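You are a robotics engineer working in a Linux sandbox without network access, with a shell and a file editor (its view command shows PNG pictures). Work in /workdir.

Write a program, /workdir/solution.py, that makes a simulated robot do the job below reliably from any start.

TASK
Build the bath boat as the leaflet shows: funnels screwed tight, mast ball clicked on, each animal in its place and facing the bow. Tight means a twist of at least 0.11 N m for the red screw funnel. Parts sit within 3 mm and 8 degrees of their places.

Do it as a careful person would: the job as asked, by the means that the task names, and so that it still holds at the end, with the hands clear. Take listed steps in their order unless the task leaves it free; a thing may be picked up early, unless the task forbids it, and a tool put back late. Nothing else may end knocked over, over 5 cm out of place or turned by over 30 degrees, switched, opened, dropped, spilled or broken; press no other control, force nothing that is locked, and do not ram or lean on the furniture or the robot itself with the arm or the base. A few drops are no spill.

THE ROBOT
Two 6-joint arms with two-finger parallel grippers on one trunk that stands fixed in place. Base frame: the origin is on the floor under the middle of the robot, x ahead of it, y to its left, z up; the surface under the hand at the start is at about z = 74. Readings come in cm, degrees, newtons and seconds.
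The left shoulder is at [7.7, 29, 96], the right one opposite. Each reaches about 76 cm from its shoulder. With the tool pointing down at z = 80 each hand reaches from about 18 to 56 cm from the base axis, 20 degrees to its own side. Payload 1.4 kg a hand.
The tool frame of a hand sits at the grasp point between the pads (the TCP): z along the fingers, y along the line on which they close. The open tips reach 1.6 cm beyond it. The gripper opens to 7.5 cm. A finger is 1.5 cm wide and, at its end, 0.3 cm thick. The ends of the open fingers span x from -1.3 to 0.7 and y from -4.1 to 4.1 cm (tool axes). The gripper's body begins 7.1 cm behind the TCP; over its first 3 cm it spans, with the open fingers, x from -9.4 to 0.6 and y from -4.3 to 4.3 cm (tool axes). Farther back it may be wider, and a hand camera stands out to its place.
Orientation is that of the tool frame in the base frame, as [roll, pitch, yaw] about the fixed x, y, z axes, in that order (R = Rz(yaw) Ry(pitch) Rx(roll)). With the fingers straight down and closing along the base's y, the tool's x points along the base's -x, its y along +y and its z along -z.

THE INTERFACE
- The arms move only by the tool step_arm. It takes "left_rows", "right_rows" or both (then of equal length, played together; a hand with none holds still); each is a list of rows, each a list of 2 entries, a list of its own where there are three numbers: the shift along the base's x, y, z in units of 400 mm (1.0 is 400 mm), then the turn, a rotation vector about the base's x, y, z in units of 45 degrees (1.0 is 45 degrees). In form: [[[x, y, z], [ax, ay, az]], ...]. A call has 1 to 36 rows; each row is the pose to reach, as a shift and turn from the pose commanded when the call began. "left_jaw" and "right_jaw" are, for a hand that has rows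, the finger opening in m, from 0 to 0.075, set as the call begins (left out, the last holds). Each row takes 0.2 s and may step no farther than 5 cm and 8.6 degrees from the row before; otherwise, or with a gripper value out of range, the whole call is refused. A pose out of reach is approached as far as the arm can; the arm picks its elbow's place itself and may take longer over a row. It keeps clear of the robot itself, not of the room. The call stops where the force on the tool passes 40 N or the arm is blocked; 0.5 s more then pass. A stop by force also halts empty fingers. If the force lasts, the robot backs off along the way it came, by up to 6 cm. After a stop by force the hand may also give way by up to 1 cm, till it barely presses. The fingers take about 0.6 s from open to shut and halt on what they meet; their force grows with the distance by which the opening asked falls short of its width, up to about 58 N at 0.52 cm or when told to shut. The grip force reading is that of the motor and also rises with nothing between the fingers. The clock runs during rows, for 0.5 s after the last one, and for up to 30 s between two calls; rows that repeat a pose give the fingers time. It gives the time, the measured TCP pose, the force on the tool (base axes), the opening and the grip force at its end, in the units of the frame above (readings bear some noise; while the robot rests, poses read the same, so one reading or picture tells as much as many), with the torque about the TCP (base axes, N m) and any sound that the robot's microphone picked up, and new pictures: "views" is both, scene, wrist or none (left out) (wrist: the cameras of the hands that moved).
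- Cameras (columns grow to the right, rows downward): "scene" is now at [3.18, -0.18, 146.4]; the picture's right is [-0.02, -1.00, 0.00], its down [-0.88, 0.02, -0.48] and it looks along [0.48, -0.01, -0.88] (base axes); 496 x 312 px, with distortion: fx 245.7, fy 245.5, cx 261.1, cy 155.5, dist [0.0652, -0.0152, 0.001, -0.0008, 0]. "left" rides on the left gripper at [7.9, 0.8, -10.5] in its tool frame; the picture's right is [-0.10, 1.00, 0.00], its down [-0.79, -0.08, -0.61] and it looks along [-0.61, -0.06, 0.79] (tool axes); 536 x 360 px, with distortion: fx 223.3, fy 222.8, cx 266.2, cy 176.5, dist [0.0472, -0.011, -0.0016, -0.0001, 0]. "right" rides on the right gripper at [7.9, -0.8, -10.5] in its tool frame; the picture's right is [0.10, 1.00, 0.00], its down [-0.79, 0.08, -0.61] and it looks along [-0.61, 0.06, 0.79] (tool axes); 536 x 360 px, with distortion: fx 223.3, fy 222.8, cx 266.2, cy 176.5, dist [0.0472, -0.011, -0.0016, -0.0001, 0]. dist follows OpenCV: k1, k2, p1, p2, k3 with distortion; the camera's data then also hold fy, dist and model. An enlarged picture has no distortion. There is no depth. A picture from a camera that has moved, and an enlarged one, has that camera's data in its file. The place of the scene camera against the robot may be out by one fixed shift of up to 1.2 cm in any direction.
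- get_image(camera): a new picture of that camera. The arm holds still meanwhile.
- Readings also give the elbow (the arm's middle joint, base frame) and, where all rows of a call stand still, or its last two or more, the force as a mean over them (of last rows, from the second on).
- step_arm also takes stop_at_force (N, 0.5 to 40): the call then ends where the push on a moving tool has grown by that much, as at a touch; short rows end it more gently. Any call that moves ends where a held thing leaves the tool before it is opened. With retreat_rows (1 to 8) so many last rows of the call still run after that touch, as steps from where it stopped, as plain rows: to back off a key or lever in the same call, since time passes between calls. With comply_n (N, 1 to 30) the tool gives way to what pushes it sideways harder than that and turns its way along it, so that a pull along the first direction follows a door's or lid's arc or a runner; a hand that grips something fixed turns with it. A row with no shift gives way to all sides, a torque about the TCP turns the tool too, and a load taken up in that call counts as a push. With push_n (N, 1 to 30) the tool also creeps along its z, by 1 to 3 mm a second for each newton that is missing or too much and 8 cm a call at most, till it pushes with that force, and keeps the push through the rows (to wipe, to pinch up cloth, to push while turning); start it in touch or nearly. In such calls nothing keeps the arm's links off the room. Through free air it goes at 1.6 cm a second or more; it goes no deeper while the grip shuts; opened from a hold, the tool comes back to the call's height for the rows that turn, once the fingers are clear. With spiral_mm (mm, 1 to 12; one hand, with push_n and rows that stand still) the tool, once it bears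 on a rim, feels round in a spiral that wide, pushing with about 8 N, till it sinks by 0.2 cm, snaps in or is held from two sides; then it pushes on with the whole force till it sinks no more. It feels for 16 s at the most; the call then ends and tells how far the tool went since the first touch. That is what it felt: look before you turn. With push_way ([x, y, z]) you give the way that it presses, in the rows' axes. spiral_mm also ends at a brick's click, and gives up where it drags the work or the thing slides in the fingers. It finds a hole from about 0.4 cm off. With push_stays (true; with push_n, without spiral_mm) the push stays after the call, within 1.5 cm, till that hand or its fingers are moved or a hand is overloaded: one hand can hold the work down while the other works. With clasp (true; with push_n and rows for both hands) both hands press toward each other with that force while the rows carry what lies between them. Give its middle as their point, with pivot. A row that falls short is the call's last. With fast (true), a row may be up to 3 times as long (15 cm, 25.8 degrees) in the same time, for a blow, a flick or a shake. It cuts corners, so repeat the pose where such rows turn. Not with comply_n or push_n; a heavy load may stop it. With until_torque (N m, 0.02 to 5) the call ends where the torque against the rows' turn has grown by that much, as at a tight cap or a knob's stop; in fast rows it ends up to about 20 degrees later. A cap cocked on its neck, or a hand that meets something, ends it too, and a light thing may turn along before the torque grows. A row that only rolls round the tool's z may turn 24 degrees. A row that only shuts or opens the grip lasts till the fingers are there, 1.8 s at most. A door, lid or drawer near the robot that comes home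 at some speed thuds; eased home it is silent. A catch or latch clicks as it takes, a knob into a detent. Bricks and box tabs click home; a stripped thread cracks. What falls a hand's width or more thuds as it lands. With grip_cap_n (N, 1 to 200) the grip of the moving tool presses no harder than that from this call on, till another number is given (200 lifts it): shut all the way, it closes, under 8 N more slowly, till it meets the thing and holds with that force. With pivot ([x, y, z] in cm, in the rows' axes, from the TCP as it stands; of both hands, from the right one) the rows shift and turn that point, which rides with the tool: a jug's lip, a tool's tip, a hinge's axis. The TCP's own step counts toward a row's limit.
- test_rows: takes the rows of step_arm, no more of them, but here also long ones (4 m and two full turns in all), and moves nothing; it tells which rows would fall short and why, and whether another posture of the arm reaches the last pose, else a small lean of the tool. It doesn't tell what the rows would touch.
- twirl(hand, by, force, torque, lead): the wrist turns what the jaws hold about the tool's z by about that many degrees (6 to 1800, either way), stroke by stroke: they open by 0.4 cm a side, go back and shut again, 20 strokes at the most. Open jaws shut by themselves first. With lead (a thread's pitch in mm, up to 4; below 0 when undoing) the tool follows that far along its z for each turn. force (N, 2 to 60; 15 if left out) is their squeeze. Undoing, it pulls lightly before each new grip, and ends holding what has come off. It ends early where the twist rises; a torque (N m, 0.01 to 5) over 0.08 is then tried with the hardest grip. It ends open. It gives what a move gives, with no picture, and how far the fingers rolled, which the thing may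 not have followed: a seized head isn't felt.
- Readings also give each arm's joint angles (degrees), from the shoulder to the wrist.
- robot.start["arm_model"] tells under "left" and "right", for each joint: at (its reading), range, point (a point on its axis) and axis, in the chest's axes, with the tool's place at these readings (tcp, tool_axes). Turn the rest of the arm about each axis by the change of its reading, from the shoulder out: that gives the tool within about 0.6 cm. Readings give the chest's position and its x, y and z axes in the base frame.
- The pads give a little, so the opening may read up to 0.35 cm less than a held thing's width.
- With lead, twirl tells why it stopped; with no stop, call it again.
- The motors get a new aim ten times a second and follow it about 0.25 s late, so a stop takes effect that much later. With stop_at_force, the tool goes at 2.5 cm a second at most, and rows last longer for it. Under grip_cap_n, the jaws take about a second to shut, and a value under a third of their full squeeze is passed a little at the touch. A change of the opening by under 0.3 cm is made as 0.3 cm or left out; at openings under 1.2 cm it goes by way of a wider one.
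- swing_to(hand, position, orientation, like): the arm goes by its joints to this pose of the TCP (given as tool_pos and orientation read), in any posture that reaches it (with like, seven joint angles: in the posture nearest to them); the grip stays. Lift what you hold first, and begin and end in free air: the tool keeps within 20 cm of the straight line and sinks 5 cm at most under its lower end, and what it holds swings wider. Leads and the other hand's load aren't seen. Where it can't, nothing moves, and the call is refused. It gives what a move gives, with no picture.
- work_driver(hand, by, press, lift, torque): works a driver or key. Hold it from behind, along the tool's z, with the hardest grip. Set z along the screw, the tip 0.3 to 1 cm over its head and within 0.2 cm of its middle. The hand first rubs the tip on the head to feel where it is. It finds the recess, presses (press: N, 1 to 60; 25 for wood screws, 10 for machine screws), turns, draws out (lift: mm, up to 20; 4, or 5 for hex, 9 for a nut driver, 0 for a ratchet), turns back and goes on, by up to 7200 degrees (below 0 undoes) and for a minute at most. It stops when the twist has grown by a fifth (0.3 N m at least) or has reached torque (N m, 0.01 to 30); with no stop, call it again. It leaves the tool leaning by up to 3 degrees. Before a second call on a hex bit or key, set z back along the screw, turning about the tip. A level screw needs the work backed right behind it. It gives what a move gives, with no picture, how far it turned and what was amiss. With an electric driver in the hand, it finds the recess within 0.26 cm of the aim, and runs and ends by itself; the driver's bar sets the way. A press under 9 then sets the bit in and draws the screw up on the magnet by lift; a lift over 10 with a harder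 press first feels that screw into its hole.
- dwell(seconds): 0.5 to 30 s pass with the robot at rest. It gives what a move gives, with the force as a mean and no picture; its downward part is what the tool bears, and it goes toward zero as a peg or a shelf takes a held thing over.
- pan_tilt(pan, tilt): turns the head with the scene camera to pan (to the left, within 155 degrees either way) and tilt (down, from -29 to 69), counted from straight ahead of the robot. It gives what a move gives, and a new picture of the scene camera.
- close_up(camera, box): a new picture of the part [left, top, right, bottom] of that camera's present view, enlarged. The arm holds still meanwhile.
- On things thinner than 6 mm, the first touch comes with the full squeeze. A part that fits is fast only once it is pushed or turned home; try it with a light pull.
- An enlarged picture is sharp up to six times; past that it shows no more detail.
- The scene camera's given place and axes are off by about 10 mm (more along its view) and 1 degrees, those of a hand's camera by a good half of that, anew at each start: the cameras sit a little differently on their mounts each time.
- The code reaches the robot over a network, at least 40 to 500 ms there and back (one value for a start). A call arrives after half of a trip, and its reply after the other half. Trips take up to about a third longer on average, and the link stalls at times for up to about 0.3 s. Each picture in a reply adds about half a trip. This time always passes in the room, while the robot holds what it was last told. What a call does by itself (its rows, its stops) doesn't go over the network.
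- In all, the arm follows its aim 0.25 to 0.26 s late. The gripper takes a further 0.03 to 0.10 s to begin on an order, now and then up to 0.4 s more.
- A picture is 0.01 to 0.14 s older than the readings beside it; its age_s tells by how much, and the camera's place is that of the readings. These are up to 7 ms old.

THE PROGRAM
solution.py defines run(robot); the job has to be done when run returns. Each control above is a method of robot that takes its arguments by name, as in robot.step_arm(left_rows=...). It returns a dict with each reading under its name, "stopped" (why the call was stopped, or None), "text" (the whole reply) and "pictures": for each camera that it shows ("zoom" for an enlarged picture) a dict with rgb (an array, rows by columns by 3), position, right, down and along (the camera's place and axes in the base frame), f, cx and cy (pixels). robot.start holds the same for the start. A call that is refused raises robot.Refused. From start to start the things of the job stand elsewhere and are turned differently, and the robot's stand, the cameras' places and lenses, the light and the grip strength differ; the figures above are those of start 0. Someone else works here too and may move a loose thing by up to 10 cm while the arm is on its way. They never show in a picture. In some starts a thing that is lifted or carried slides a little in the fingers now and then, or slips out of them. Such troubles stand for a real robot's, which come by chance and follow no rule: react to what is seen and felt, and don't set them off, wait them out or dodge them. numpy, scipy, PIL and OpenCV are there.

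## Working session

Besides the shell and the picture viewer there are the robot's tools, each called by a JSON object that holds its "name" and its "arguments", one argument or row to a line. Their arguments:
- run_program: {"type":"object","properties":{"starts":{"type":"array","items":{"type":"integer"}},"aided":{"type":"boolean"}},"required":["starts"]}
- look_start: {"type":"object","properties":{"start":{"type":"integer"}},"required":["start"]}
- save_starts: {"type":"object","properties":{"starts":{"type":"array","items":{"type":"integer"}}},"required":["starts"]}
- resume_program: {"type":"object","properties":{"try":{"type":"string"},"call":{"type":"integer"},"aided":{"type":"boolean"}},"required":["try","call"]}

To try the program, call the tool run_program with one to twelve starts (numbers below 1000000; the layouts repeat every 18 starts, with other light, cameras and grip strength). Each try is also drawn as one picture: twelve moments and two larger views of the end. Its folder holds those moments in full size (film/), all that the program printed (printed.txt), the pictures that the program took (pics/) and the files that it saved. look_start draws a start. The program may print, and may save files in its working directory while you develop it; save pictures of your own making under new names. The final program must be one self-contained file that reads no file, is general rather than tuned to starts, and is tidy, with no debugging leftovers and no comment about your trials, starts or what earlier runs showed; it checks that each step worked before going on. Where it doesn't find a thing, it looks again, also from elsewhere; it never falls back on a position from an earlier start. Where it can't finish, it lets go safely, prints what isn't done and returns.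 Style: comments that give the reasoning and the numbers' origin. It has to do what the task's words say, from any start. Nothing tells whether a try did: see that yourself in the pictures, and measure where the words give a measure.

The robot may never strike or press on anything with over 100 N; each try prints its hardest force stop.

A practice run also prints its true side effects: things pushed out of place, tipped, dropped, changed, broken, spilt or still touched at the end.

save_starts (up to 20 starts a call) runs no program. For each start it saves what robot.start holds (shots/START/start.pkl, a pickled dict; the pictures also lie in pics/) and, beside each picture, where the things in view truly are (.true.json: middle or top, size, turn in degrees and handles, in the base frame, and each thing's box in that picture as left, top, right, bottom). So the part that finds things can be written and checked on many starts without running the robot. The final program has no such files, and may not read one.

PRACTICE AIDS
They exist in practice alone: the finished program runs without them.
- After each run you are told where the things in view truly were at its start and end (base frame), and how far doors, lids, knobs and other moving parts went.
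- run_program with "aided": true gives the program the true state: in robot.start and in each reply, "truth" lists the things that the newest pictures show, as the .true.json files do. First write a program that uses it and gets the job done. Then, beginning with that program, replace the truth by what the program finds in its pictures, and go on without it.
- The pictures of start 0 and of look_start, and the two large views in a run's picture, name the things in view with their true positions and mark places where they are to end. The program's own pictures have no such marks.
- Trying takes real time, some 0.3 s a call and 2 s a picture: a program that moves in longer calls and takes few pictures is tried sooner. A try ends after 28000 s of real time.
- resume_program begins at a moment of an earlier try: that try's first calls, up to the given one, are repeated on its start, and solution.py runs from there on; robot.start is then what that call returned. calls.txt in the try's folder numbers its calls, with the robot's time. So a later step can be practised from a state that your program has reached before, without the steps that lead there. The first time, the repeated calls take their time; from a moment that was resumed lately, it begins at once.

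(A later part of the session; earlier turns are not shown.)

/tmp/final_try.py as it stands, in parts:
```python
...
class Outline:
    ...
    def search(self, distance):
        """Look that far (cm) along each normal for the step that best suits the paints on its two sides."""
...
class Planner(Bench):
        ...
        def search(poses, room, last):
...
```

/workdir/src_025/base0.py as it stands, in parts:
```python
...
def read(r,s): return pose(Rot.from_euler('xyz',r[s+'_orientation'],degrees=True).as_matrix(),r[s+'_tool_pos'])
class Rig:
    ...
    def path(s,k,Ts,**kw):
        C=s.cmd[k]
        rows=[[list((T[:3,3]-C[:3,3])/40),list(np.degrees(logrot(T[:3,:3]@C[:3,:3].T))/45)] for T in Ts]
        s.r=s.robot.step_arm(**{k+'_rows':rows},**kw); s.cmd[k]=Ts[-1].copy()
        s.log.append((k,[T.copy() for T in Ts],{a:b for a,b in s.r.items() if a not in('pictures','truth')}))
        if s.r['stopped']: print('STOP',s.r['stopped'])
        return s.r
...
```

```bash
cd /workdir && cat src/60_planner.py src/35_parts.py
```

```text
# --------------------------------------------------------------------------
# Choosing the arm and the grip
# --------------------------------------------------------------------------

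SPARE = 0.7     # room (cm) beside each finger on the way to a part
RELEASE = 0.45  # and when it is let go
SWEEP = 180     # degrees of one screwing stroke
DRAW = 4.0      # cm by which a buoy that lies too far is drawn closer
# For that the fingertips' lower edge bears on the inner slope of its near side or, less surely,
# on that side's crest. So the hand reaches 2 cm farther than with a grip.
HOOKS, HOOK_COSTS = map(np.array, zip(*[
    (hand_pose((x, 0, z), 0, tilt) @ pose((-0.5, 0, -1.6)), cost)
    for x, z, cost in ((-0.8, 1.0, 0), (-1.05, 1.2, 3), (-1.3, 1.2, 6)) for tilt in range(46, 62, 2)]))


class Seat:
    """Where a part goes: a pose on its support (None: the table). entry: the height over that
    pose at which it first meets what it goes into or over. point: where it does, in its own
    axes. fall: how far it has still to go when it is let go, if the fingers can't follow it."""

    def __init__(self, support, local, entry=0.0, point=(0, 0, 0), fall=0.0):
        self.support, self.local, self.entry, self.fall = support, local, entry, fall
        self.point = np.array(point, float)

    @property
    def T(self):
        return self.local if self.support is None else self.support.T @ self.local


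def drop_bad_grips(kind):
    """Keeps the grips in which the open hand doesn't touch the part itself, nor the table if
    the part always stands. A hand that is only a little too low is raised."""
    lowest = (hand_middles(kind.grips, kind.widths)[..., 2] - HAND[:, 3]).min(1)
    for poses in (kind.approaches, kind.grips):
        poses[:, 2, 3] += np.where(lowest > -0.2, np.clip(0.08 - lowest, 0, None), 0)
    middles = hand_middles(kind.approaches, kind.widths + 2 * RELEASE)
    good = (clearance(middles, HAND[:, 3], part_columns(Part('', kind))) > 0) & ((lowest > -0.2) | bool(kind.rests))
    for name in ('approaches', 'grips', 'widths', 'costs'):
        setattr(kind, name, getattr(kind, name)[good])


def posture_costs(arm, poses, openings, columns, rise, least=0.2):
    """What speaks against each hand pose (inf: it can't be taken). The hand must also get
    to rise (cm) above it, and keep the least distance from everything."""
    q, above = arm.postures(poses), poses.copy()
    above[..., 2, 3] += rise
    above = arm.postures(above)
    margin, slant = np.minimum(arm.linkage.margin(q), arm.linkage.margin(above)), slant_of(poses)
    costs, good = np.full(margin.shape, np.inf), (margin > 5 * least) & (slant < 68 - 10 * least)
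    if good.any():
        middles, radii = arm_spheres(arm, q[good], np.broadcast_to(openings, good.shape)[good])
        room, height = clearance(middles, radii, columns, 1.5), over_table(middles, radii)
        sight = np.linspace(arm.camera.local[:3, 3], (0, 0, 0), 10)[1:-2] @ poses[good, :3, :3].transpose(0, 2, 1)
        view = clearance((sight + poses[good, None, :3, 3]).astype(np.float32), np.zeros(7, np.float32), columns, 0.8)
        # A slanting hand is imprecise, as are a wrist bent far to the side and a nearly straight
        # elbow: under 20 degrees, strokes miss by half a centimetre. At a seat that counts double.
        stretch = np.interp(np.degrees(above[good, 2]), (0, 16, 24, 35), (8.5, 6.4, 1.4, 0)) * (2 if rise else 1)
        costs[good] = (np.where((room < least) | (height < least - 0.4), np.inf, 2.5 * (1.5 - room) ** 2)
                       + 20 * np.maximum(0, 0.07 - height) + np.maximum(0, 1 - margin[good] / 8) + 3 * (0.8 - view)
                       + (slant[good] / 42) ** 2 + stretch + q[good, 4] ** 2 + 0.1 * q[good, 5] ** 2
                       + sum(5 * np.exp(-10 * ((q[good] - bad) ** 2).sum(1)) for bad in arm.shunned))
    return costs


def hooks(buoy, drawn):
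    """The hand's poses, by the buoy's turns, once it has drawn the buoy that far."""
    return buoy.T @ buoy.kind.turns[:, None] @ pose((-drawn, 0, 0)) @ HOOKS


def awkwardness(sites):
    """The boat is best built broadside on, with the stern to the left, and near enough
    for the hands to come down straight on the mast's top and on the far socket."""
    return (0.3 * np.abs(sites[..., 0, 3] - 34) + 0.12 * np.abs(sites[..., 1, 3] + 3)
            + 2 * np.abs(np.arctan2(sites[..., 0, 0], -sites[..., 1, 0])))


class Planner(Bench):
    def __init__(self, robot):
        super().__init__(robot)
        for kind in self.kinds.values():
            drop_bad_grips(kind)

    def free_arms(self):
        return [arm for arm in self.arms if arm.held is None]

    def holder(self, part):
        return next((arm for arm in self.arms if arm.held is part), None)

    def obstacles(self, arm, part):
        """The other arm counts only while it holds something else; otherwise it can make way."""
        return self.columns(arm, [part], self.other(arm).held not in (None, part))

    def pick_costs(self, arm, part, T):
        """A table of costs: the turns that leave the part as it is, by its grips."""
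        kind = part.kind
        return kind.costs + posture_costs(arm, T @ kind.turns[:, None] @ kind.approaches,
                                          np.minimum(kind.widths + 2 * SPARE, 7.5), self.obstacles(arm, part), 0)

    def place_costs(self, arm, part, seat, anew=False):
        """The same for letting go. A part that is held has just the one grip, unless it is taken anew."""
        kind = part.kind
        grips, widths, least = kind.grips, kind.widths, 0.2
        if part is arm.held and not anew:   # the grip is never quite as planned
            grips, widths, least = inverse(part.local)[None], arm.opening + 0.2, 0.0
        costs = posture_costs(arm, raised(seat.T, seat.fall) @ kind.turns[:, None] @ grips,
                              np.minimum(widths + 2 * RELEASE, 7.5), self.obstacles(arm, part),
                              seat.entry + 1 - seat.fall, least)
        if seat.support is None:
            return costs
        if part.name == 'funnel':   # from there the hand has to turn clockwise
            costs = np.mean([np.roll(costs, k, 0) for k in range(SWEEP // ROUND + 1)], 0)
        # A slanting hand sees the seat edge on, and its wrist gives way when it has to press.
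        harmless, scale = (10, 4) if part.name == 'ball' else (20, 8)
        return costs + (np.maximum(slant_of(grips) - harmless, 0) / scale) ** 2

    def hook_costs(self, arm, buoy):
        """The same for drawing a buoy closer."""
        return HOOK_COSTS + sum(posture_costs(arm, hooks(buoy, drawn), 0, self.obstacles(arm, buoy), 0)
                                for drawn in (0, DRAW))

    def later_costs(self, part, seat, arms):
        """For each arm, what its grips are going to cost at the seat, if there is one."""
        return {arm: self.place_costs(arm, part, seat, anew=True).min(0) if seat else 0 for arm in arms}

    def best_grip(self, part, later):
        """Cost, arm, and the numbers of the turn and of the grip that suit both ends."""
        options = []
        for arm, costs in later.items():
            costs = costs + self.pick_costs(arm, part, part.T)
            options.append((costs.min(), arm, *np.unravel_index(costs.argmin(), costs.shape)))
        return min(options, key=lambda option: option[0])

    def standing_room(self, part, poses, without=()):
        """At each pose, the part's distance from the other things and its overhang at the table's front."""
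        points = part.kind.points[apply(poses[0], part.kind.points)[:, 2] < TABLE + 6]
        points = (points @ poses[:, :3, :3].transpose(0, 2, 1) + poses[:, None, :3, 3]).astype(np.float32)
        riders = [other for other in self.parts if part in other.lineage()]
        columns = self.columns(self.arms[0], riders + list(without), other_arm=False)
        return (clearance(points, np.zeros(points.shape[1], np.float32), columns, 5),
                self.front - points[:, :, 0].min(1))

    def free_places(self, part, xs, ys, yaws, without=(), rest=np.eye(4)):
        """Poses on the table where the part could be put, and its distances from the others."""
        poses = np.array([upright(x, y, TABLE, yaw) for x in xs for y in ys for yaw in yaws]) @ rest
        room, overhang = self.standing_room(part, poses, without)
        good = (room > 1) & (overhang <= part.kind.radius / 6)
        return poses[good], room[good]

    def stopover(self, part, seat, first=None):
        """Where to put a part down and take it anew if no one grip suits both ends, and the cost.
        first: for each arm that may do the first leg, what its grips cost where the part is now."""
        kind, holder = part.kind, self.holder(part)
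        arms = self.free_arms() + ([holder] if holder else [])
        first = first or ({holder: 0} if holder else {arm: self.pick_costs(arm, part, part.T).min(0) for arm in arms})

        def search(poses, room, last):
            best = (np.inf, None)
            for tried, k in enumerate(np.argsort(self.random.uniform(0, 2, len(poses)) - room)[:600]):
                stop = Seat(None, poses[k])
                cost = min((costs + self.place_costs(arm, part, stop)).min() for arm, costs in first.items())
                cost += 0.1 * (5 - room[k]) ** 2
                if cost < best[0]:
                    cost += min((costs + self.pick_costs(arm, part, stop.T)).min() for arm, costs in last.items())
                    best = min(best, (cost, stop), key=lambda option: option[0])
                if tried > 60 and best[0] < 4 + tried / 30:
                    break
            return best

        xs, ys = np.arange(self.front, 57, 2.5), np.arange(-42, 43, 3.0)
        best = search(*self.free_places(part, xs, ys, [0] if kind.symmetry == ROUND else range(0, kind.symmetry, 15)),
                      self.later_costs(part, seat, arms))
        if best[1] is None and kind.rests and (slant_of(inverse(part.local)) > 56 if holder else not standing(part.T)):
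            # It can't be stood up as it lies, so it is first laid down in a handier way.
            places = [self.free_places(part, xs[::2], ys[::2], range(0, 360, 30), rest=rest) for rest in kind.rests]
            best = search(*map(np.concatenate, zip(*places)),
                          {arm: np.where(slant_of(kind.grips) < 52, 3, np.inf) for arm in arms})
        return best

    def viewpoint(self, arm, target, elevations, groups, columns, taken=np.zeros(3)):
        """A posture in which the hand's camera looks down at the target by that many degrees and
        sees most of each group of points. taken: another camera's line of sight, to be crossed."""
        bearing, elevation, distance, aside, ahead = self.random.uniform(
            (0, elevations[0], 20, -40, 0), (360, elevations[1], 38, 40, 30), (3000, 5)).T
        sights = (turns(2, np.radians(bearing)) @ turns(1, np.radians(elevation)))[:, :, 0]
        poses = np.array([hand_pose(*row) for row in zip(target - distance[:, None] * sights, bearing + aside,
                                                         90 - elevation - ahead)]) @ pose(-arm.camera.local[:3, 3])
        cameras, q = poses @ arm.camera.local, arm.postures(poses)
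        # Only the top third of the picture is free of the hand's own fingers.
        u, v = (arm.eye.lens.pixels(np.einsum('nij,ni->nj', cameras[:, :3, :3], sights)) / arm.eye.lens.size).T
        usable = np.flatnonzero((np.abs(u - 0.5) < 0.33) & (np.abs(v - 0.22) < 0.1) & (arm.linkage.margin(q) > 5)
                                & (q[:, 2] < math.radians(125)))
        if len(usable):
            middles, radii = arm_spheres(arm, q[usable], arm.opening)
            usable = usable[(clearance(middles, radii, columns, 4) > 3.5) & (over_table(middles, radii) > 6)][:70]
        things = [thing for thing in self.scenery() if arm.hand not in thing.lineage() and thing is not arm.forearm]
        points = np.vstack(groups)
        weights = [1 / (4 + np.sum((group - target) ** 2, 1)) for group in groups]
        weights = block_diag(*[weight / weight.sum() for weight in weights])
        costs = {k: distance[k] / 25 + (sights[k] @ taken) ** 2 + 0.1 * q[k, 4] ** 2
                 - 4 * np.sqrt(weights @ visible(arm.eye.lens, cameras[k], points, things)).sum() for k in usable}
        for k in sorted(costs, key=costs.get)[:8]:
            if route(arm, q[k], self.columns(arm, other_arm=self.other(arm).held is not None))[0] > 1.5:
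                return costs[k], q[k]
        return np.inf, None

    def building_sites(self):
        """Poses for the hull where the deck lay at first, or close by; the best one first."""
        x, y = self.first_seen[0][:2, 3]
        poses, room = self.free_places(self.hull, x + np.arange(-6, 12), y + np.arange(-12, 13, 1.5),
                                       (-102, -96, -90, -84, -78), [self.deck] * (not self.hull.done))
        return poses[np.argsort(awkwardness(poses) + 0.35 * np.maximum(3.5 - room, 0) ** 2)]

    def seat(self, part):
        hull, deck = self.hull, self.deck
        placed = {other.name: other for other in self.parts if other.done}
        second = part.name in placed
        animal, _, piece = part.name.partition(' ')
        if piece == 'body':
            return Seat(deck, upright(*SOCKETS[animal], DECK_TOP - SOCKET_DEPTH), SOCKET_DEPTH)
        if piece == 'head':
            body = placed[animal + ' body']
            return Seat(body, pose((0, 0, body.kind.height - PEG)), PEG)
        if part.name == 'mast':
            return Seat(deck, pose((MAST_X, 0, DECK_TOP - SOCKET_DEPTH)), SOCKET_DEPTH)
        if part.name in ('buoy', 'pennant', 'ball'):
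            z = {'buoy': 1.6 + 1.2 * second, 'pennant': 8.5, 'ball': 11.55}[part.name]
            return Seat(placed['mast'], pose((0, 0, z)), 12.7 - z)
        if part.name == 'ballast':
            return Seat(hull, pose((1.5, 0, 0.45)), 0.8, fall=0.25)
        if part.name == 'wheel':   # its paddles enter between the bearings before the axle does
            return Seat(hull, pose((-16.8, 0, 1.06)), 3.45, AXLE, 0.8)
        x, z = {'deck': (0, 4.5), 'cabin': (-7.5, 4.5 + DECK_TOP), 'roof': (-7.5, 8.5 + DECK_TOP),
                'funnel': (POSTS[not second], 9.5 + DECK_TOP)}[part.name]
        return Seat(hull, pose((x, 0, z)), 12.3 - z, (-7.5 if part is deck else 0, 0, 0))
# --------------------------------------------------------------------------
# What the planner knows of each kind of part
# --------------------------------------------------------------------------

# The hand's tilts against a part's own axis; the outermost are for parts that have fallen over.
TILTS = (-120, -90, -60, -30, -22, -12, 0, 10, 20, 30, 38, 45, 50, 54, 58, 62, 90, 120)
ROUND = 15   # a round part is tried in steps of this many degrees
ALL_YAWS = range(0, 360, ROUND)
FULL_SQUEEZE = 200   # as grip_cap_n, this lifts the cap


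def crosswise(within):
    """The yaws at which the fingers close across the part's x, give or take that many degrees."""
    return [yaw for yaw in ALL_YAWS if abs(wrapped(yaw, 180)) <= within]


def grips(at, width, yaws, depths, cost=0.0, leans=(0,), askew=0, short=False):
    """Rows of (the hand's pose in the part's axes before it shuts, and after, width, cost). The
    point at lies between the pads, depth (cm) from the fingertips; deeper grips hold better.
    At yaw 0 the fingers close along the part's y; a lean turns the hand about the part's x.
    A part with flat sides may be taken askew by some degrees: it squares up. A round one at the
    very end of the arm's reach may be taken short of its middle, as far as friction holds it."""
    rows = []
    for yaw, tilt, depth, lean, skew in itertools.product(yaws, TILTS, depths, leans, {0, askew, -askew}):
        hand = pose(R=about('x', lean)) @ hand_pose((0, 0, 0), yaw, tilt) @ pose((0.1, 0, depth - 1.6))
        slant = math.radians(abs(skew))
        rows.append((upright(*at, skew) @ hand, pose(at) @ hand, width / math.cos(slant) + 1.5 * math.tan(slant),
                     cost + (lean / 35) ** 2 + 0.6 * (max(depths) - depth) + 8 * slant))
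        if short and 45 <= tilt <= 58 and depth == min(depths):
            for share, extra in ((0.27, 5), (0.55, 9)):   # of the radius
                back = shifted(pose(at) @ hand, about('z', yaw)[:, 0] * -share * width / 2)
                rows.append((back, back, width, cost + extra))
    return rows


def cylinder(radius, bottom, top, x=0.0, y=0.0):
    return x, y, bottom, top, radius, radius, radius


def fallen_poses(shape, symmetry):
    """The ways in which a part may lie: its centre of gravity is lower there than in all poses
    nearby. That centre is only guessed, so two heights are tried."""
    points = np.unique(shape.vertices.round(2), axis=0)
    corners = shape.vertices[shape.triangles]
    volumes = np.linalg.det(corners)
    centre = volumes @ corners.sum(1) / (4 * volumes.sum())
    rolls = [0] if symmetry == ROUND else range(0, symmetry, 5)
    options = np.array([about('y', tip) @ about('z', roll) for tip in range(0, 181, 3) for roll in rolls])
    ups, found = options[:, 2], []
    bottoms = (ups @ points.T).min(1)
    for shift in (-0.2, 0.2):
        heights = ups @ (centre + (0, 0, shift)) - bottoms
        for k in np.argsort(heights):
            if (ups[k, 2] < 0.8 and all(ups[k] @ T[2, :3] < 0.9 for T in found)
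                    and heights[k] <= heights[ups @ ups[k] > 0.985].min() + 1e-3):
                found.append(pose((*-(options[k] @ centre)[:2], -bottoms[k]), options[k]))
    return found


class Kind:
    """blocks: upright boxes (x, y, bottom, top, half length, half width, corner radius) that
    enclose the part. symmetry: the smallest turn about z that leaves it as it is. holds: its
    grips. squeeze: N, ample for a few grams. topples: it may come to lie on its side."""

    def __init__(self, shape, blocks, symmetry, holds, squeeze=25, topples=False):
        self.squeeze, self.rests = squeeze, fallen_poses(shape, symmetry) if topples else []
        self.shape, self.blocks, self.symmetry = shape, np.array(blocks, np.float32), symmetry
        self.approaches, self.grips, self.widths, self.costs = [np.array(column) for column in zip(*holds)]
        self.doubted = []   # places where one seemed to be but couldn't be taken
        self.turns = np.array([upright(0, 0, 0, yaw) for yaw in range(0, 360, symmetry)])
        low, high = shape.vertices.min(0), shape.vertices.max(0)
        self.middle, self.height = (low + high) / 2, high[2]
        self.radius = np.linalg.norm(shape.vertices - self.middle, axis=1).max()
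        # What a first search goes by: its colours, the height of its bulk and its half width.
        self.paints = [paint for paint in np.unique(shape.face_paint) if paint != PAINT['black']
                       and (paint != PAINT['white'] or np.all(shape.face_paint == paint))]
        self.grey = all(length(PAINT_FEATURES[paint, 1:]) < 0.1 for paint in self.paints)
        self.bulk = 0.7 if self.height > 4 * (high - low)[1] else min(self.height / 2, 2.5)
        self.girth = (high - low)[:2].min() / 2
        # Points along its edges and across a wide underside stand for it where distances are checked.
        points = np.linspace(*shape.vertices[shape.edges.T], 13).reshape(-1, 3)
        cells = np.round(points / (0.7 + self.radius / 12)).astype(int)
        self.points = np.vstack([points[np.unique(cells, axis=0, return_index=True)[1]]] + [
            (x + u, y + v, bottom) for x, y, bottom, _, long, wide, _ in blocks
            for u in np.arange(2.3 - long, long - 1.5, 2.3) for v in np.arange(2.3 - wide, wide - 1.5, 2.3)])


def hull_kind():
    """Taken by one of its posts, or by its bow if those are too far away."""
    blocks = [(-3, 0, 0, 0.4, 11, 5, 0), (-13.8, 0, 0, 4.5, 0.25, 6, 0), (10.3, 0, 0, 4.5, 3.5, 3.9, 3.2)]
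    blocks += [cylinder(0.5, 0, 12.3, x) for x in POSTS]
    for side in (1, -1):
        blocks += [(-5.5, 5.5 * side, 0, 4.5, 8.5, 0.55, 0), (5.2, 5 * side, 0, 4.5, 2.4, 0.8, 0),
                   (-16.25, 3.3 * side, 1.6, 4.5, 2.25, 0.6, 0)]
    holds = (grips((POSTS[1], 0, 9), 1.0, ALL_YAWS, (1.8,))
             + grips((POSTS[0], 0, 9), 1.0, (75, 90, 105, 255, 270, 285), (1.8,), cost=3)
             + grips((12.3, 0, 3.9), 3.2, (0, 180), (0.6,), cost=8))
    return Kind(hull_shape(), blocks, 360, holds, FULL_SQUEEZE)


def deck_kind():
    """Too wide for the gripper, so it is taken by either rail, abreast of its centre of gravity."""
    blocks = [(-5.5, 0, 0, 1.46, 8.5, 6, 0), (4, 0, 0, 1.46, 8, 5.7, 4.5), (11, 0, 0, 1.46, 3, 2.6, 2.4)]
    holds = []
    for y in (5.6, -5.6):
        blocks.append((-5.5, y, 1.46, 2.8, 8, 0.23, 0))
        holds += grips((-1.8, y, 2.25), 0.45, (0, 180), (0.6,))
    return Kind(deck_shape(), blocks, 360, holds, FULL_SQUEEZE)


def body_kind(animal):
    neck = 6.0 if animal == 'giraffe' else 3.8
    blocks = [cylinder(1.4, 0, 3.2), cylinder(0.9, 0, neck), cylinder(0.5, 0, neck + 1)]
    holds = grips((0, 0, 2.3), 2.8, range(0, 90, 15), (0.5, 0.8), short=True)
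    return Kind(body_shape(animal), blocks, 90, holds, topples=True)


def head_kind(animal):
    """The fingers keep off the muzzle if they can; the lion is held by the rim of its mane."""
    blocks = [cylinder(1.4, 0, 2.6), (1.6, 0, 0.3, 1.7, 0.8, 0.55, 0), (-0.2, 0, 2, 3.5, 0.5, 1.1, 0)]
    if animal == 'lion':
        holds = grips((-0.3, 0, 1.7), 3.45, crosswise(15), (0.9, 1.3), leans=(-24, -12, 0, 12, 24))
    else:
        holds = grips((0, 0, 1.3), 2.8, crosswise(45), (0.6, 0.9), short=True)
    holds += grips((0.3, 0, 1.3), 3.7, ALL_YAWS, (0.6,), cost=6)
    return Kind(head_shape(animal), blocks, 360, holds, topples=True)


def all_kinds():
    kinds = {
        'hull': hull_kind(),
        'deck': deck_kind(),
        'wheel': Kind(
            wheel_shape(),
            [(0, 0, 0, 4.2, 1.3, 2.5, 0), (0, 0, 1.9, 2.3, 2.4, 2.5, 0), (0, 0, 1.7, 2.5, 0.4, 4.3, 0)], 180,
            grips((0, 0, 3.7), 5, (0,), (0.7,), askew=20) + grips((0, 0, 2.1), 4.8, (90,), (0.6,), cost=3)),
        'ballast': Kind(
            ballast_shape(), [(0, 0, 0, 1.6, 2.5, 1.1, 0)], 180,
            grips((0, 0, 1.3), 2.2, (0,), (0.55,), askew=25) + grips((0, 0, 1.3), 5, (90,), (0.55,), cost=1),
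            topples=True),
        'cabin': Kind(
            cabin_shape(), [(0, 0, 0, 4, 4.4, 2.6, 0.5)], 180,
            grips((0, 0, 2.6), 5.2, (0,), (0.8, 1.4), askew=22)),
        'roof': Kind(
            roof_shape(), [(0, 0, 0, 1, 4.8, 2.9, 0.8)], 180,
            grips((0, 0, 0.6), 5.8, (0,), (0.3, 0.45), askew=16)),
        'funnel': Kind(
            funnel_shape(), [cylinder(1.2, 0, 3.6)], ROUND,
            grips((0, 0, 2.2), 2.4, (0,), (0.8, 1.4), short=True), topples=True),
        'mast': Kind(
            mast_shape(), [cylinder(1.4, 0, 1.5), cylinder(0.5, 0, 8.4), cylinder(0.33, 0, 12.7)], ROUND,
            grips((0, 0, 7.4), 1.0, (0,), (1.2,)) + grips((0, 0, 4), 1.0, (0,), (0.6,), cost=2), topples=True),
        'buoy': Kind(
            buoy_shape(), [cylinder(1.85, 0, 1.2)], ROUND,
            grips((0.2, 0, 0.6), 3.7, (0,), (0.3, 0.45))),   # a little past its middle, or it may squirt out
        'pennant': Kind(
            pennant_shape(), [cylinder(1.1, 0, 0.5), cylinder(0.75, 0, 3), (-2.2, 0, 1.2, 3, 1.6, 0.1, 0)], 360,
            grips((0, 0, 2.1), 1.5, crosswise(30), (0.7, 1.3)) + grips((0, 0, 2.1), 1.5, crosswise(30), (0.4,), cost=2),
            topples=True),
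        'ball': Kind(
            ball_shape(), [cylinder(1.07, 0, 1.95)], ROUND,
            grips((0, 0, 0.9), 2.15, (0,), (0.45, 0.65)))}
    for animal in SOCKETS:
        kinds[animal + ' body'], kinds[animal + ' head'] = body_kind(animal), head_kind(animal)
    return kinds
```

```bash
cd /workdir && cat tools/t52.py; grep -n "def head_shape" -A32 src/25_shapes.py; cat src/67_search.py
```

```text
import glob,re
n=0
for d in sorted(glob.glob('/workdir/runs/0[23][0-9]_*')):
    if d[-14:].split('/')[-1]<'027': continue
    try: L=open(d+'/log.txt').read().split('\n')
    except: continue
    n+=1; step=''; last=-99
    for i,l in enumerate(L):
        if '=====' in l: step=' '.join(l.split()[4:])
        if 'TROUBLE' in l and ('left the tool' in l or "in the fingers" in l) and int(l.split()[0])>last+15:
            last=int(l.split()[0])
            prev=[x.split()[2] for x in L[:i] if x.split()[2:3] and x.split()[2] in('grip','come','load','observer','measure','try','turn','stopover','down')][-2:]
            nxt=next((x for x in L[i:] if '=====' in x or 'FAILED' in x or 'BUILT' in x),'')
            ins=[re.sub(' +',' ',x)[10:75] for x in L[i:L.index(nxt) if nxt else None] if ' inspect' in x][-1:]
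            print(d.split('/')[-1],step,last,prev,'->',' '.join(nxt.split()[2:6]),ins)
print(n)
141:def head_shape(animal):
142-    fur = FUR[animal]
143-    s = Shape().lathe([(0.97, 0), (1.28, 0.34), (1.35, 0.48), (1.42, 1.16), (1.30, 1.88), (0.95, 2.32),
144-                       (0.62, 2.57), (0, 2.70)], fur, creases=False)
145-    tip, snout, nose = {'fox': (0.24, 2.29, 2.40), 'giraffe': (0.51, 2.19, 2.20), 'lion': (0.51, 1.70, 1.69)}[animal]
146-    s.lathe([(0.64, 1.31), (tip, snout)], 'white', pose((0, 0, 0.98), FORWARD), 20, False)
147-    s.ball((nose, 0, 1.07), 0.21, 'black')
148-    for side in (1, -1):
149-        s.ball((1.1, side * 0.6, 1.8), 0.16, 'black')
150-        if animal == 'fox':
151-            s.loft([level(circle(0.49, 0, side * 0.76, 12), 2.00), level(circle(0.06, 0, side * 0.75, 12), 3.38)],
152-                   fur, creases=False)
153-        if animal == 'giraffe':
154-            s.ball((0, side * 1.16, 2.22), 0.29, fur).ball((0, side * 0.42, 3.26), 0.24, 'brown')
155-            s.prism(circle(0.14, 0, side * 0.41, 10), 2.5, 3.2, fur)
156-        if animal == 'lion':
157-            s.ball((0.10, side * 1.14, 2.25), 0.36, fur)
158-    if animal == 'lion':
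159-        mane = circle(1, n=24) * np.tile([1.78, 1.52], 12)[:, None]
160-        s.prism(mane, -0.65, -0.05, 'brown', pose((0, 0, 1.80), about('x', -173) @ FORWARD))
161-    return s
162-
163-
164-# A finger in the tool's axes, from its root to its tip: z, x of its back and of its front
165-# (camera) edge, y of its inner and of its outer face.
166-FINGER = np.array([(-6.45, -7.0, 0.65, 0.41, 2.30), (-3.95, -5.45, 0.62, 0.25, 1.86),
167-                   (-2.45, -4.05, 0.60, 0.15, 1.25), (-1.25, -2.95, 0.58, 0.08, 0.77),
168-                   (0.37, -1.55, 0.57, 0.00, 0.49), (1.45, -0.31, 0.54, 0.01, 0.31),
169-                   (1.60, -0.27, 0.50, 0.06, 0.16)])
170-
171-
172-def finger_shape(side):
173-    rings = [level((np.array([(front, inner), (front, outer), (back, min(outer, inner + 0.15)), (back, inner)])
# --------------------------------------------------------------------------
# Finding what is lost: moved by someone, hidden, dropped or fallen over
# --------------------------------------------------------------------------

class Backdrop:
    """A grid over a picture, with how far off the known things are and how well they explain its colours."""

    def __init__(self, picture, scenery, step):
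        grid = np.stack(np.meshgrid(*[np.arange(0.0, size, step) for size in picture.size]), -1)
        self.picture, self.step, self.rows = picture, step, len(grid)
        self.pixels, self.features = grid.reshape(-1, 2), colour_features(picture.colours(grid)).reshape(-1, 3)
        index, depth, paint, _ = cast(picture, scenery, self.pixels)
        self.depth = np.full(len(self.pixels), np.inf)
        np.minimum.at(self.depth, index, depth)
        expected = nearest_paint(len(self.pixels), index, depth, paint)
        self.explained = np.where(expected == PAINT['any'], 1, paint_match(self.features, expected))

    def strays(self, part):
        """The middles of the largest patches that have the part's colours where nothing known has them."""
        match = np.max([paint_match(self.features, paint) for paint in part.kind.paints], 0)
        mask = ((match > 0.4) & (match > self.explained + 0.2)).reshape(self.rows, -1).astype(np.uint8)
        count, _, sizes, middles = cv2.connectedComponentsWithStats(
            cv2.morphologyEx(mask, cv2.MORPH_OPEN, np.ones((3, 3))))
        labels = sorted(range(1, count), key=lambda label: -sizes[label, -1])[:3]
        return [middles[label] * self.step for label in labels if sizes[label, -1] > 14]

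    def gain(self, part):
        """By how much better the colours are explained with the part where it is now."""
        index, depth, paint, _ = cast(self.picture, [part], self.pixels)
        front = depth < self.depth[index] + 0.3
        paints = nearest_paint(len(self.pixels), index[front], depth[front], paint[front])
        seen = paints != PAINT['table']
        return np.sum(paint_match(self.features[seen], paints[seen]) - np.maximum(self.explained[seen], 0.3))


def stray_places(picture, part, scenery):
    """Where on the boat the part may lie: a patch is about a centimetre over the surface behind it."""
    places = []
    for pixel in Backdrop(picture, scenery, 3).strays(part):
        depth = cast(picture, scenery, pixel[None])[1]
        ground = apply(picture.frame.T, picture.ray(pixel) * depth.min())[2] if len(depth) else TABLE
        places.append(np.append(picture.on_plane(pixel, ground + 1)[:2], ground))
    return places


def tumbled_poses(pictures, part, scenery, random):
    """Poses, turned any way, in which the part would cover the stray patches of two enlargements."""
    backdrops, middle = [Backdrop(picture, scenery, 8) for picture in pictures], part.kind.middle
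    patches = [backdrop.strays(part)[:1] for backdrop in backdrops]
    if len(pictures) < 2 or not all(patches):
        return []
    # The point nearest to both lines of sight.
    sights = [unit(picture.frame.T[:3, :3] @ picture.ray(patch[0])) for picture, patch in zip(pictures, patches)]
    across = np.array([np.eye(3) - np.outer(sight, sight) for sight in sights])
    centre = np.linalg.solve(across.sum(0), sum(A @ picture.frame.T[:3, 3] for A, picture in zip(across, pictures)))

    def gain(T):
        part.local = T @ pose(-middle)
        return sum(backdrop.gain(part) for backdrop in backdrops)

    poses = sorted((pose(centre, rotation(vector)) for vector in random.normal(0, 2, (500, 3))), key=gain)[-16:]
    for size in (1, 1, 0.7, 0.7, 0.4, 0.4):
        steps = size * random.normal(0, [0.3] * 3 + [0.2] * 3, (len(poses), 10, 6))
        poses = [max([T] + [nudged(T, step) for step in row], key=gain) for T, row in zip(poses, steps)]
    return [T @ pose(-middle) for T in sorted(poses, key=gain)[-10:]]


class Seeker(Watcher):
    def find_boat(self):
        """By the deck if that is on, since it hides the hull; the rest goes along."""
        top = self.deck if self.deck.done else self.hull
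        probe = Part(top.name, top.kind)
        probe.local = top.T
        others = [thing for thing in self.scenery() if self.hull not in thing.lineage()]
        merit = recognise(self.head.zoom(top.points(), 13), probe, others, 12, 60)
        trace('find boat', merit, difference(probe.T, top.T))
        if merit < 0.3:
            raise Trouble("the boat isn't to be seen")
        self.hull.local, self.boat_moved = levelled(probe.T @ inverse(top.T) @ self.hull.T), False

    def look_from_above(self, place, arms):
        """Brings one of the hands' cameras over a place. Gives its arm, or None."""
        ring = level(circle(2.5, *place[:2], 12), place[2] + 0.5)
        _, q, arm = min(((*self.viewpoint(arm, place, (40, 70), [ring], self.columns(arm, other_arm=False)), arm)
                         for arm in arms), key=lambda option: option[0])
        if q is None:
            return None
        self.make_way(arm)
        self.go(arm, q)
        arm.stroke(arm.modelled(q))
        return arm

    def inspect(self, part, place):
        """A close look for the part round a place on the table or on the boat, however it lies."""
        arm, last, kind = self.look_from_above(place, self.free_arms()), part.local, part.kind
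        if arm is None:
            return False
        on_boat = place[2] > TABLE + 0.2
        starts = [pose(place) @ rest for rest in [np.eye(4)] + kind.rests]
        if part.home is not None:   # it may have dropped into its seat, or on to that seat's rim
            seat = self.seat(part)
            starts += [raised(seat.T, height) for height in (0, seat.entry)] * (length((seat.T[:3, 3] - place)[:2]) < 4)
        picture, scenery = arm.eye.zoom([place], kind.radius + 4), self.scenery()
        merit = recognise(picture, part, scenery, 3, 180, {arm.hand: self.hand_doubt(arm, 1.5)}, starts)
        trace('inspect', part, place, merit, part.T)
        if on_boat or merit < 0.6:
            targets = [picture.on_plane(pixel, place[2] + 1.5) for pixel in Backdrop(picture, scenery, 8).strays(part)]
            if merit > 0.2:
                targets.append(apply(part.T, kind.middle))
            merit = self.see_leaning(arm, part, targets[0], on_boat) if targets else 0
        part.known = merit > 0.5
        if not part.known:
            part.local = last
        return part.known

    def see_leaning(self, arm, part, target, on_boat):
        """A part that has dropped may lean on something any way, which takes two views to tell.
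        Gives the share of its edges that were found."""
        self.post_observer(arm, part, target, [arm.q])
        pictures = self.look(arm, target + (part.kind.radius + 2.5) * np.vstack([np.eye(3), -np.eye(3)]))
        things, doubts = self.see_boat(arm, pictures, self.hull) if on_boat else ([], self.hand_doubts(arm))
        best = (-1, None)
        for part.local in [part.local] + tumbled_poses(pictures[1::2], part, self.scenery(), self.random):
            free = about_point(spread(0.6, 15), -part.T[:3, :3] @ part.kind.middle)
            fit = Fit({part: free, **doubts}, [(pictures, [part] + things, self.scenery())],
                      (1, 0.6, 0.3, 0.12, 0.06), 160)
            trace('inspect2', part, fit.support(part)[0], part.T, fit)
            best = max(best, (fit.support(part)[0], part.local), key=lambda entry: entry[0])
            fit.undo()
        support, part.local = best
        if part.name == 'wheel':   # it is taken by whichever paddles are on top
            part.local = max(spun(part.local, range(0, 360, 60)), key=lambda T: T[2, 2])
        return support

    def outlooks(self):
        """The head's camera first, then the hands' over various parts of the table."""
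        for arm in self.free_arms():
            self.park(arm)
        if self.boat_moved:
            self.find_boat()
        yield self.head
        for x, y in ((45, 8), (35, 35), (62, 22)):
            for arm in self.free_arms():
                if self.look_from_above(np.array([x, y * arm.sign, TABLE]), [arm]):
                    yield arm.eye

    def search(self):
        """Looks till the places of all parts are known, or there is nowhere else to look from."""
        for eye in self.outlooks():
            plan = survey(eye, self.parts, self.arm_things())
            lost = [part for part in self.parts if not part.known and self.holder(part) is None]
            boat = eye.zoom(self.hull.points(), 5) if lost and self.hull.done else None
            scenery = self.scenery()
            places = {part: [np.append(spot[:2], TABLE) for spot, kinds in plan.spots(scenery, [part.kind]) if kinds]
                      + (stray_places(boat, part, scenery) if boat else []) for part in lost}
            for part in lost:
                trace('lost', part, part.T, places[part])
                for place in sorted(places[part], key=lambda place: length((place - part.T[:3, 3])[:2]))[:3]:
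                    if self.inspect(part, place):
                        break
            if all(part.known for part in lost):
                return
```

```bash
cd /workdir && cat > tools/t63.py <<'E'
import re,glob,collections
st=collections.defaultdict(lambda:[0,0,[]])
for d in sorted(glob.glob('/workdir/runs/0[34]*_start*')):
    if int(d.split('/')[-1][:3])<31: continue
    try: L=open(d+'/printed.txt').read().split('\n')
    except: continue
    import os
    for f in ('log.txt',):
        if os.path.exists(d+'/'+f): L=open(d+'/'+f).read().split('\n')
    cur=None
    for l in L:
        m=re.search(r' grip (.*?) (left|right) (\S+) tilt (\S+) miss \[(.*?)\] width (\S+) (\S+)',l)
        if m:
            cur=(m[1],round(float(m[6]),1)); st[cur][0]+=1; info=(d.split('/')[-1],l.split()[0],m[4],m[7])
        elif cur and 'TROUBLE' in l and ('left the tool' in l or 'slipped' in l or 'dropped' in l or 'lost' in l):
            st[cur][1]+=1; st[cur][2].append(info+(l.split()[0],)); cur=None
for k in sorted(st): print(k,st[k][:2],st[k][2])
E
python tools/t63.py | cut -c1-420; cat tools/at.sh; ls runs/040_start102 | head
```

```text
('ball', 2.1) [79, 0] []
('ballast', 2.2) [44, 0] []
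('ballast', 5.0) [60, 3] [('031_start45', '222', '0.00', '4.94', '227'), ('036_start67', '307', '8.13', '5.74', '308'), ('040_start99', '233', '0.00', '4.95', '234')]
('buoy', 3.7) [103, 2] [('038_start86', '843', '12.00', '3.36', '866'), ('040_start105', '865', '54.00', '3.31', '887')]
('buoy', 3.8) [58, 0] []
('cabin', 5.2) [86, 1] [('035_start64', '440', '0.00', '5.15', '445')]
('cabin', 6.2) [4, 0] []
('deck', 0.5) [193, 1] [('037_start71', '268', '0.03', '0.43', '273')]
('fox body', 2.8) [82, 0] []
('fox head', 2.8) [88, 0] []
('fox head', 3.7) [10, 1] [('040_start102', '1276', '22.00', '3.43', '1283')]
('funnel', 2.4) [186, 0] []
('giraffe body', 2.8) [71, 0] []
('giraffe head', 2.8) [87, 0] []
('hull', 1.0) [104, 0] []
('lion body', 2.8) [120, 1] [('037_start69', '1065', '20.00', '2.65', '1096')]
('lion head', 3.5) [112, 0] []
('lion head', 3.7) [9, 0] []
('mast', 1.0) [71, 0] []
('pennant', 1.5) [75, 1] [('031_start47', '916', '30.00', '1.98', '960')]
('roof', 5.8) [78, 1] [('031_start47', '362', '9.99', '5.73', '367')]
('roof', 6.5) [7, 0] []
('wheel', 5.0) [81, 2] [('031_start44', '187', '0.01', '4.92', '192'), ('037_start76', '287', '0.00', '4.93', '292')]
#!/bin/bash
# at.sh RUN_startK FROM TO : log lines between two call numbers
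awk -v a=$2 -v b=$3 '$1+0>=a && $1+0<=b' /workdir/runs/$1/log.txt | grep -v "${4:- load \| attempt \|CHECKP\|survey \[\]  MISSING \[\]}" | sed "s/ drift .*//; s/ \+/ /g; s/'//g" | cut -c1-150
calls.txt
ck01.pkl
ck02.pkl
ck03.pkl
ck04.pkl
ck05.pkl
ck06.pkl
ck07.pkl
ck08.pkl
ck09.pkl
```

```bash
cd /workdir && grep -n "def hand_pose" -A14 src/*.py; grep -n "def slant_of" -A8 src/*.py; sed -n 1,132p src/50_room.py
```

```text
src/10_geom.py:120:def hand_pose(p, yaw=0.0, tilt=0.0):
src/10_geom.py-121-    """Fingers down, closing level. At yaw 0 the camera is on the robot's side; a positive
src/10_geom.py-122-    tilt swings the fingertips away from the camera, which adds reach."""
src/10_geom.py-123-    return pose(p, about('z', yaw) @ about('y', -tilt) @ np.diag([-1.0, 1.0, -1.0]))
src/10_geom.py-124-
src/10_geom.py-125-
src/10_geom.py:103:def slant_of(hands):
src/10_geom.py-104-    """Degrees by which the fingers are off straight down, for an array of poses."""
src/10_geom.py-105-    return np.degrees(np.arccos(np.clip(-hands[..., 2, 2], -1, 1)))
src/10_geom.py-106-
src/10_geom.py-107-
src/10_geom.py-108-def wrapped(degrees, period=360.0):
src/10_geom.py-109-    return (degrees + period / 2) % period - period / 2
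src/10_geom.py-110-
src/10_geom.py-111-
# --------------------------------------------------------------------------
# Keeping clear. The arm is a set of spheres. Everything else is a set of columns that rise
# from the table, so a pose that is clear can also be left straight upward.
# A column is a row of x, y, cos and sin of its yaw, top, half length, half width, corner radius.
# --------------------------------------------------------------------------

# The robot's own crossbar, its neck and the feet of its arms.
ROBOT_COLUMNS = np.array([(4, 0, 1, 0, 88, 14, 44, 1), (0, 0, 1, 0, 160, 7, 7, 7), (6, 30, 1, 0, 105, 7.2, 7.2, 7.2),
                          (6, -30, 1, 0, 105, 7.2, 7.2, 7.2)], np.float32)
# The robot stops its arms up to 6 cm before these spheres would meet, so they get that much more.
BERTH = 4.0


def hand_spheres():
    """Rows of x, y, z, radius and finger (1, -1, or 0 for the rest), with the fingers shut.
    The body's and the camera's spheres are half a centimetre oversize."""
    rows = []
    for z, count in ((1.42, 2), (0.9, 3), (0.3, 3), (-0.5, 3), (-1.4, 4), (-2.5, 4), (-3.9, 4), (-5.6, 4)):
        back, front, inner, outer = [np.interp(z, FINGER[:, 0], column) for column in FINGER.T[1:]]
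        thick = max((outer - inner) / 2, 0.16)
        for x, r in zip(np.linspace(front - thick, back + 0.2, count), np.linspace(thick, 0.2, count)):
            rows += [(x, side * (inner + r), z, r, side) for side in (1, -1)]
    rows += [(x, y, -8.7, 2.0, 0) for x in (-7.9, -5.5, -3.2, -0.9) for y in (-3.2, -1.1, 1.1, 3.2)]
    rows += [(-4.4, 0, z, r, 0) for z, r in ((-13, 3.9), (-18, 4.5), (-24, 5))]
    rows += [(x, 0, z, 1.5, 0) for x, z in ((1, -12.7), (3.3, -12.2), (5.6, -11.7))]
    rows += [(8.3, y, -12, 1.8, 0) for y in (0.9, -0.9)] + [(7.6, 0, -10.6, 1, 0)]
    return np.array(rows, np.float32)


HAND = hand_spheres()


def part_columns(part):
    T = part.T
    if lean_of(T) > 15:
        points = part.points()
        middle = (points.min(0) + points.max(0)) / 2
        r = np.linalg.norm(points[:, :2] - middle[:2], axis=1).max()
        return np.array([(middle[0], middle[1], 1, 0, points[:, 2].max(), r, r, r)], np.float32)
    blocks = part.kind.blocks
    tops = apply(T, blocks[:, [0, 1, 3]])
    return np.column_stack([tops[:, :2], np.tile(unit(T[:2, 0]), (len(blocks), 1)), tops[:, 2],
                            blocks[:, 4:]]).astype(np.float32)


def hand_middles(T, opening):
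    """The middles of the hand's spheres at many poses: poses x spheres x 3."""
    local = HAND[:, :3] + np.zeros((len(T), 1, 3))
    local[..., 1] += np.reshape(opening, (-1, 1)) * HAND[:, 4] / 2
    return local @ T[:, :3, :3].transpose(0, 2, 1) + T[:, None, :3, 3]


def arm_spheres(arm, q, opening, load=None):
    """Middles and radii of the hand, the forearm and a held part, at many postures."""
    true = q + arm.errors[:6]
    T, joints = arm.footing() @ arm.linkage.forward(true), apply(arm.footing(), arm.linkage.joints(true))
    forearm = joints[:, 2:3] + np.array([0.25, 0.5, 0.75])[:, None] * (joints[:, 1:2] - joints[:, 2:3])
    middles, radii = [hand_middles(T, opening), forearm], [HAND[:, 3], [5, 5, 5]]
    if load is not None:
        middles.append(apply(load.local, load.kind.points) @ T[:, :3, :3].transpose(0, 2, 1) + T[:, None, :3, 3])
        radii.append(np.full(len(load.kind.points), 0.1))
    return np.concatenate(middles, 1).astype(np.float32), np.concatenate(radii).astype(np.float32)


def arm_columns(arm, postures, berth=BERTH):
    """The other arm as an obstacle, in all of these postures."""
    middles, radii = arm_spheres(arm, np.array(postures), arm.opening)
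    radii[0] = 3   # stands for the fingers
    large = radii > 1.4
    middles, r = middles[:, large].reshape(-1, 3), np.tile(radii[large] + berth, len(postures))
    return np.column_stack([middles[:, :2], r * 0 + 1, r * 0, middles[:, 2] + r, r, r, r]).astype(np.float32)


def clearance(middles, radii, columns, horizon=3.0):
    """For each posture the least distance (cm) to a column, up to the horizon."""
    least = np.full(len(middles), horizon, np.float32)
    low, high = (middles - radii[:, None]).min(0), (middles + radii[:, None]).max(0)
    for x, y, c, s, top, long, wide, corner in columns:
        extent = math.hypot(long, wide) + horizon
        near = np.flatnonzero((low[:, 0] < x + extent) & (high[:, 0] > x - extent) & (low[:, 1] < y + extent)
                              & (high[:, 1] > y - extent) & (low[:, 2] < top + horizon))
        if len(near):
            dx, dy, dz = (middles[:, near] - np.float32([x, y, top])).transpose(2, 0, 1)
            u, v = np.abs(c * dx + s * dy) - (long - corner), np.abs(c * dy - s * dx) - (wide - corner)
            side = np.hypot(np.maximum(u, 0), np.maximum(v, 0)) + np.minimum(np.maximum(u, v), 0) - corner
            d = np.hypot(np.maximum(side, 0), np.maximum(dz, 0)) + np.minimum(np.maximum(side, dz), 0)
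            least = np.minimum(least, (d - radii[near]).min(1))
    return least


def over_table(middles, radii):
    return (middles[..., 2] - radii).min(1) - TABLE


def lifted(arm, q, rise):
    """The posture that much higher; at the edge of the reach it draws in as it rises."""
    linkage = arm.linkage
    poses = np.tile(raised(linkage.forward(q), rise), (100, 1, 1))
    poses[:, :3, 3] -= np.outer(np.arange(100) * 0.15, turns(2, q[0])[:, 0])
    options = linkage.backward(poses)
    bent = options[:, 2] > min(q[2] - 1e-3, math.radians(18))
    return np.clip(options[bent.argmax() if bent.any() else -1],
                   np.minimum(linkage.LOW, q), np.maximum(linkage.HIGH, q))


def route(arm, goal, columns, wanted=2.5):
    """A way to the goal: up, across by the joints, and down. The lowest way that keeps the
    wanted distance (cm) is taken. Gives the distance that it keeps, and its corners."""

    def room(a, b, n):
        middles, radii = arm_spheres(arm, np.linspace(a, b, n), arm.opening, arm.held)
        return np.minimum(clearance(middles, radii, columns, wanted + 1), over_table(middles, radii))

    def climbs(q):
        """Postures above an end; on the way up nothing may come nearer than it is there."""
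        found, least = [(0, q)], min(room(q, q, 1)[0], wanted / 2) - 0.35
        for rise in (2, 4, 7, 10, 13, 16, 20, 24):
            top = lifted(arm, q, rise)
            if room(found[-1][1], top, 4).min() < least:
                break
            found.append((rise, top))
        return found

    ups, downs = climbs(arm.target), climbs(goal)
    best = (-np.inf, None)
    for i, k in sorted(np.ndindex(len(ups), len(downs)), key=lambda pair: ups[pair[0]][0] + downs[pair[1]][0]):
        spare = room(ups[i][1], downs[k][1], 36).min()
        if spare > best[0] + 0.1:
            best = spare, [top for _, top in ups[1:i + 1] + downs[k::-1]]
        if spare >= wanted:
            break
    return best
```

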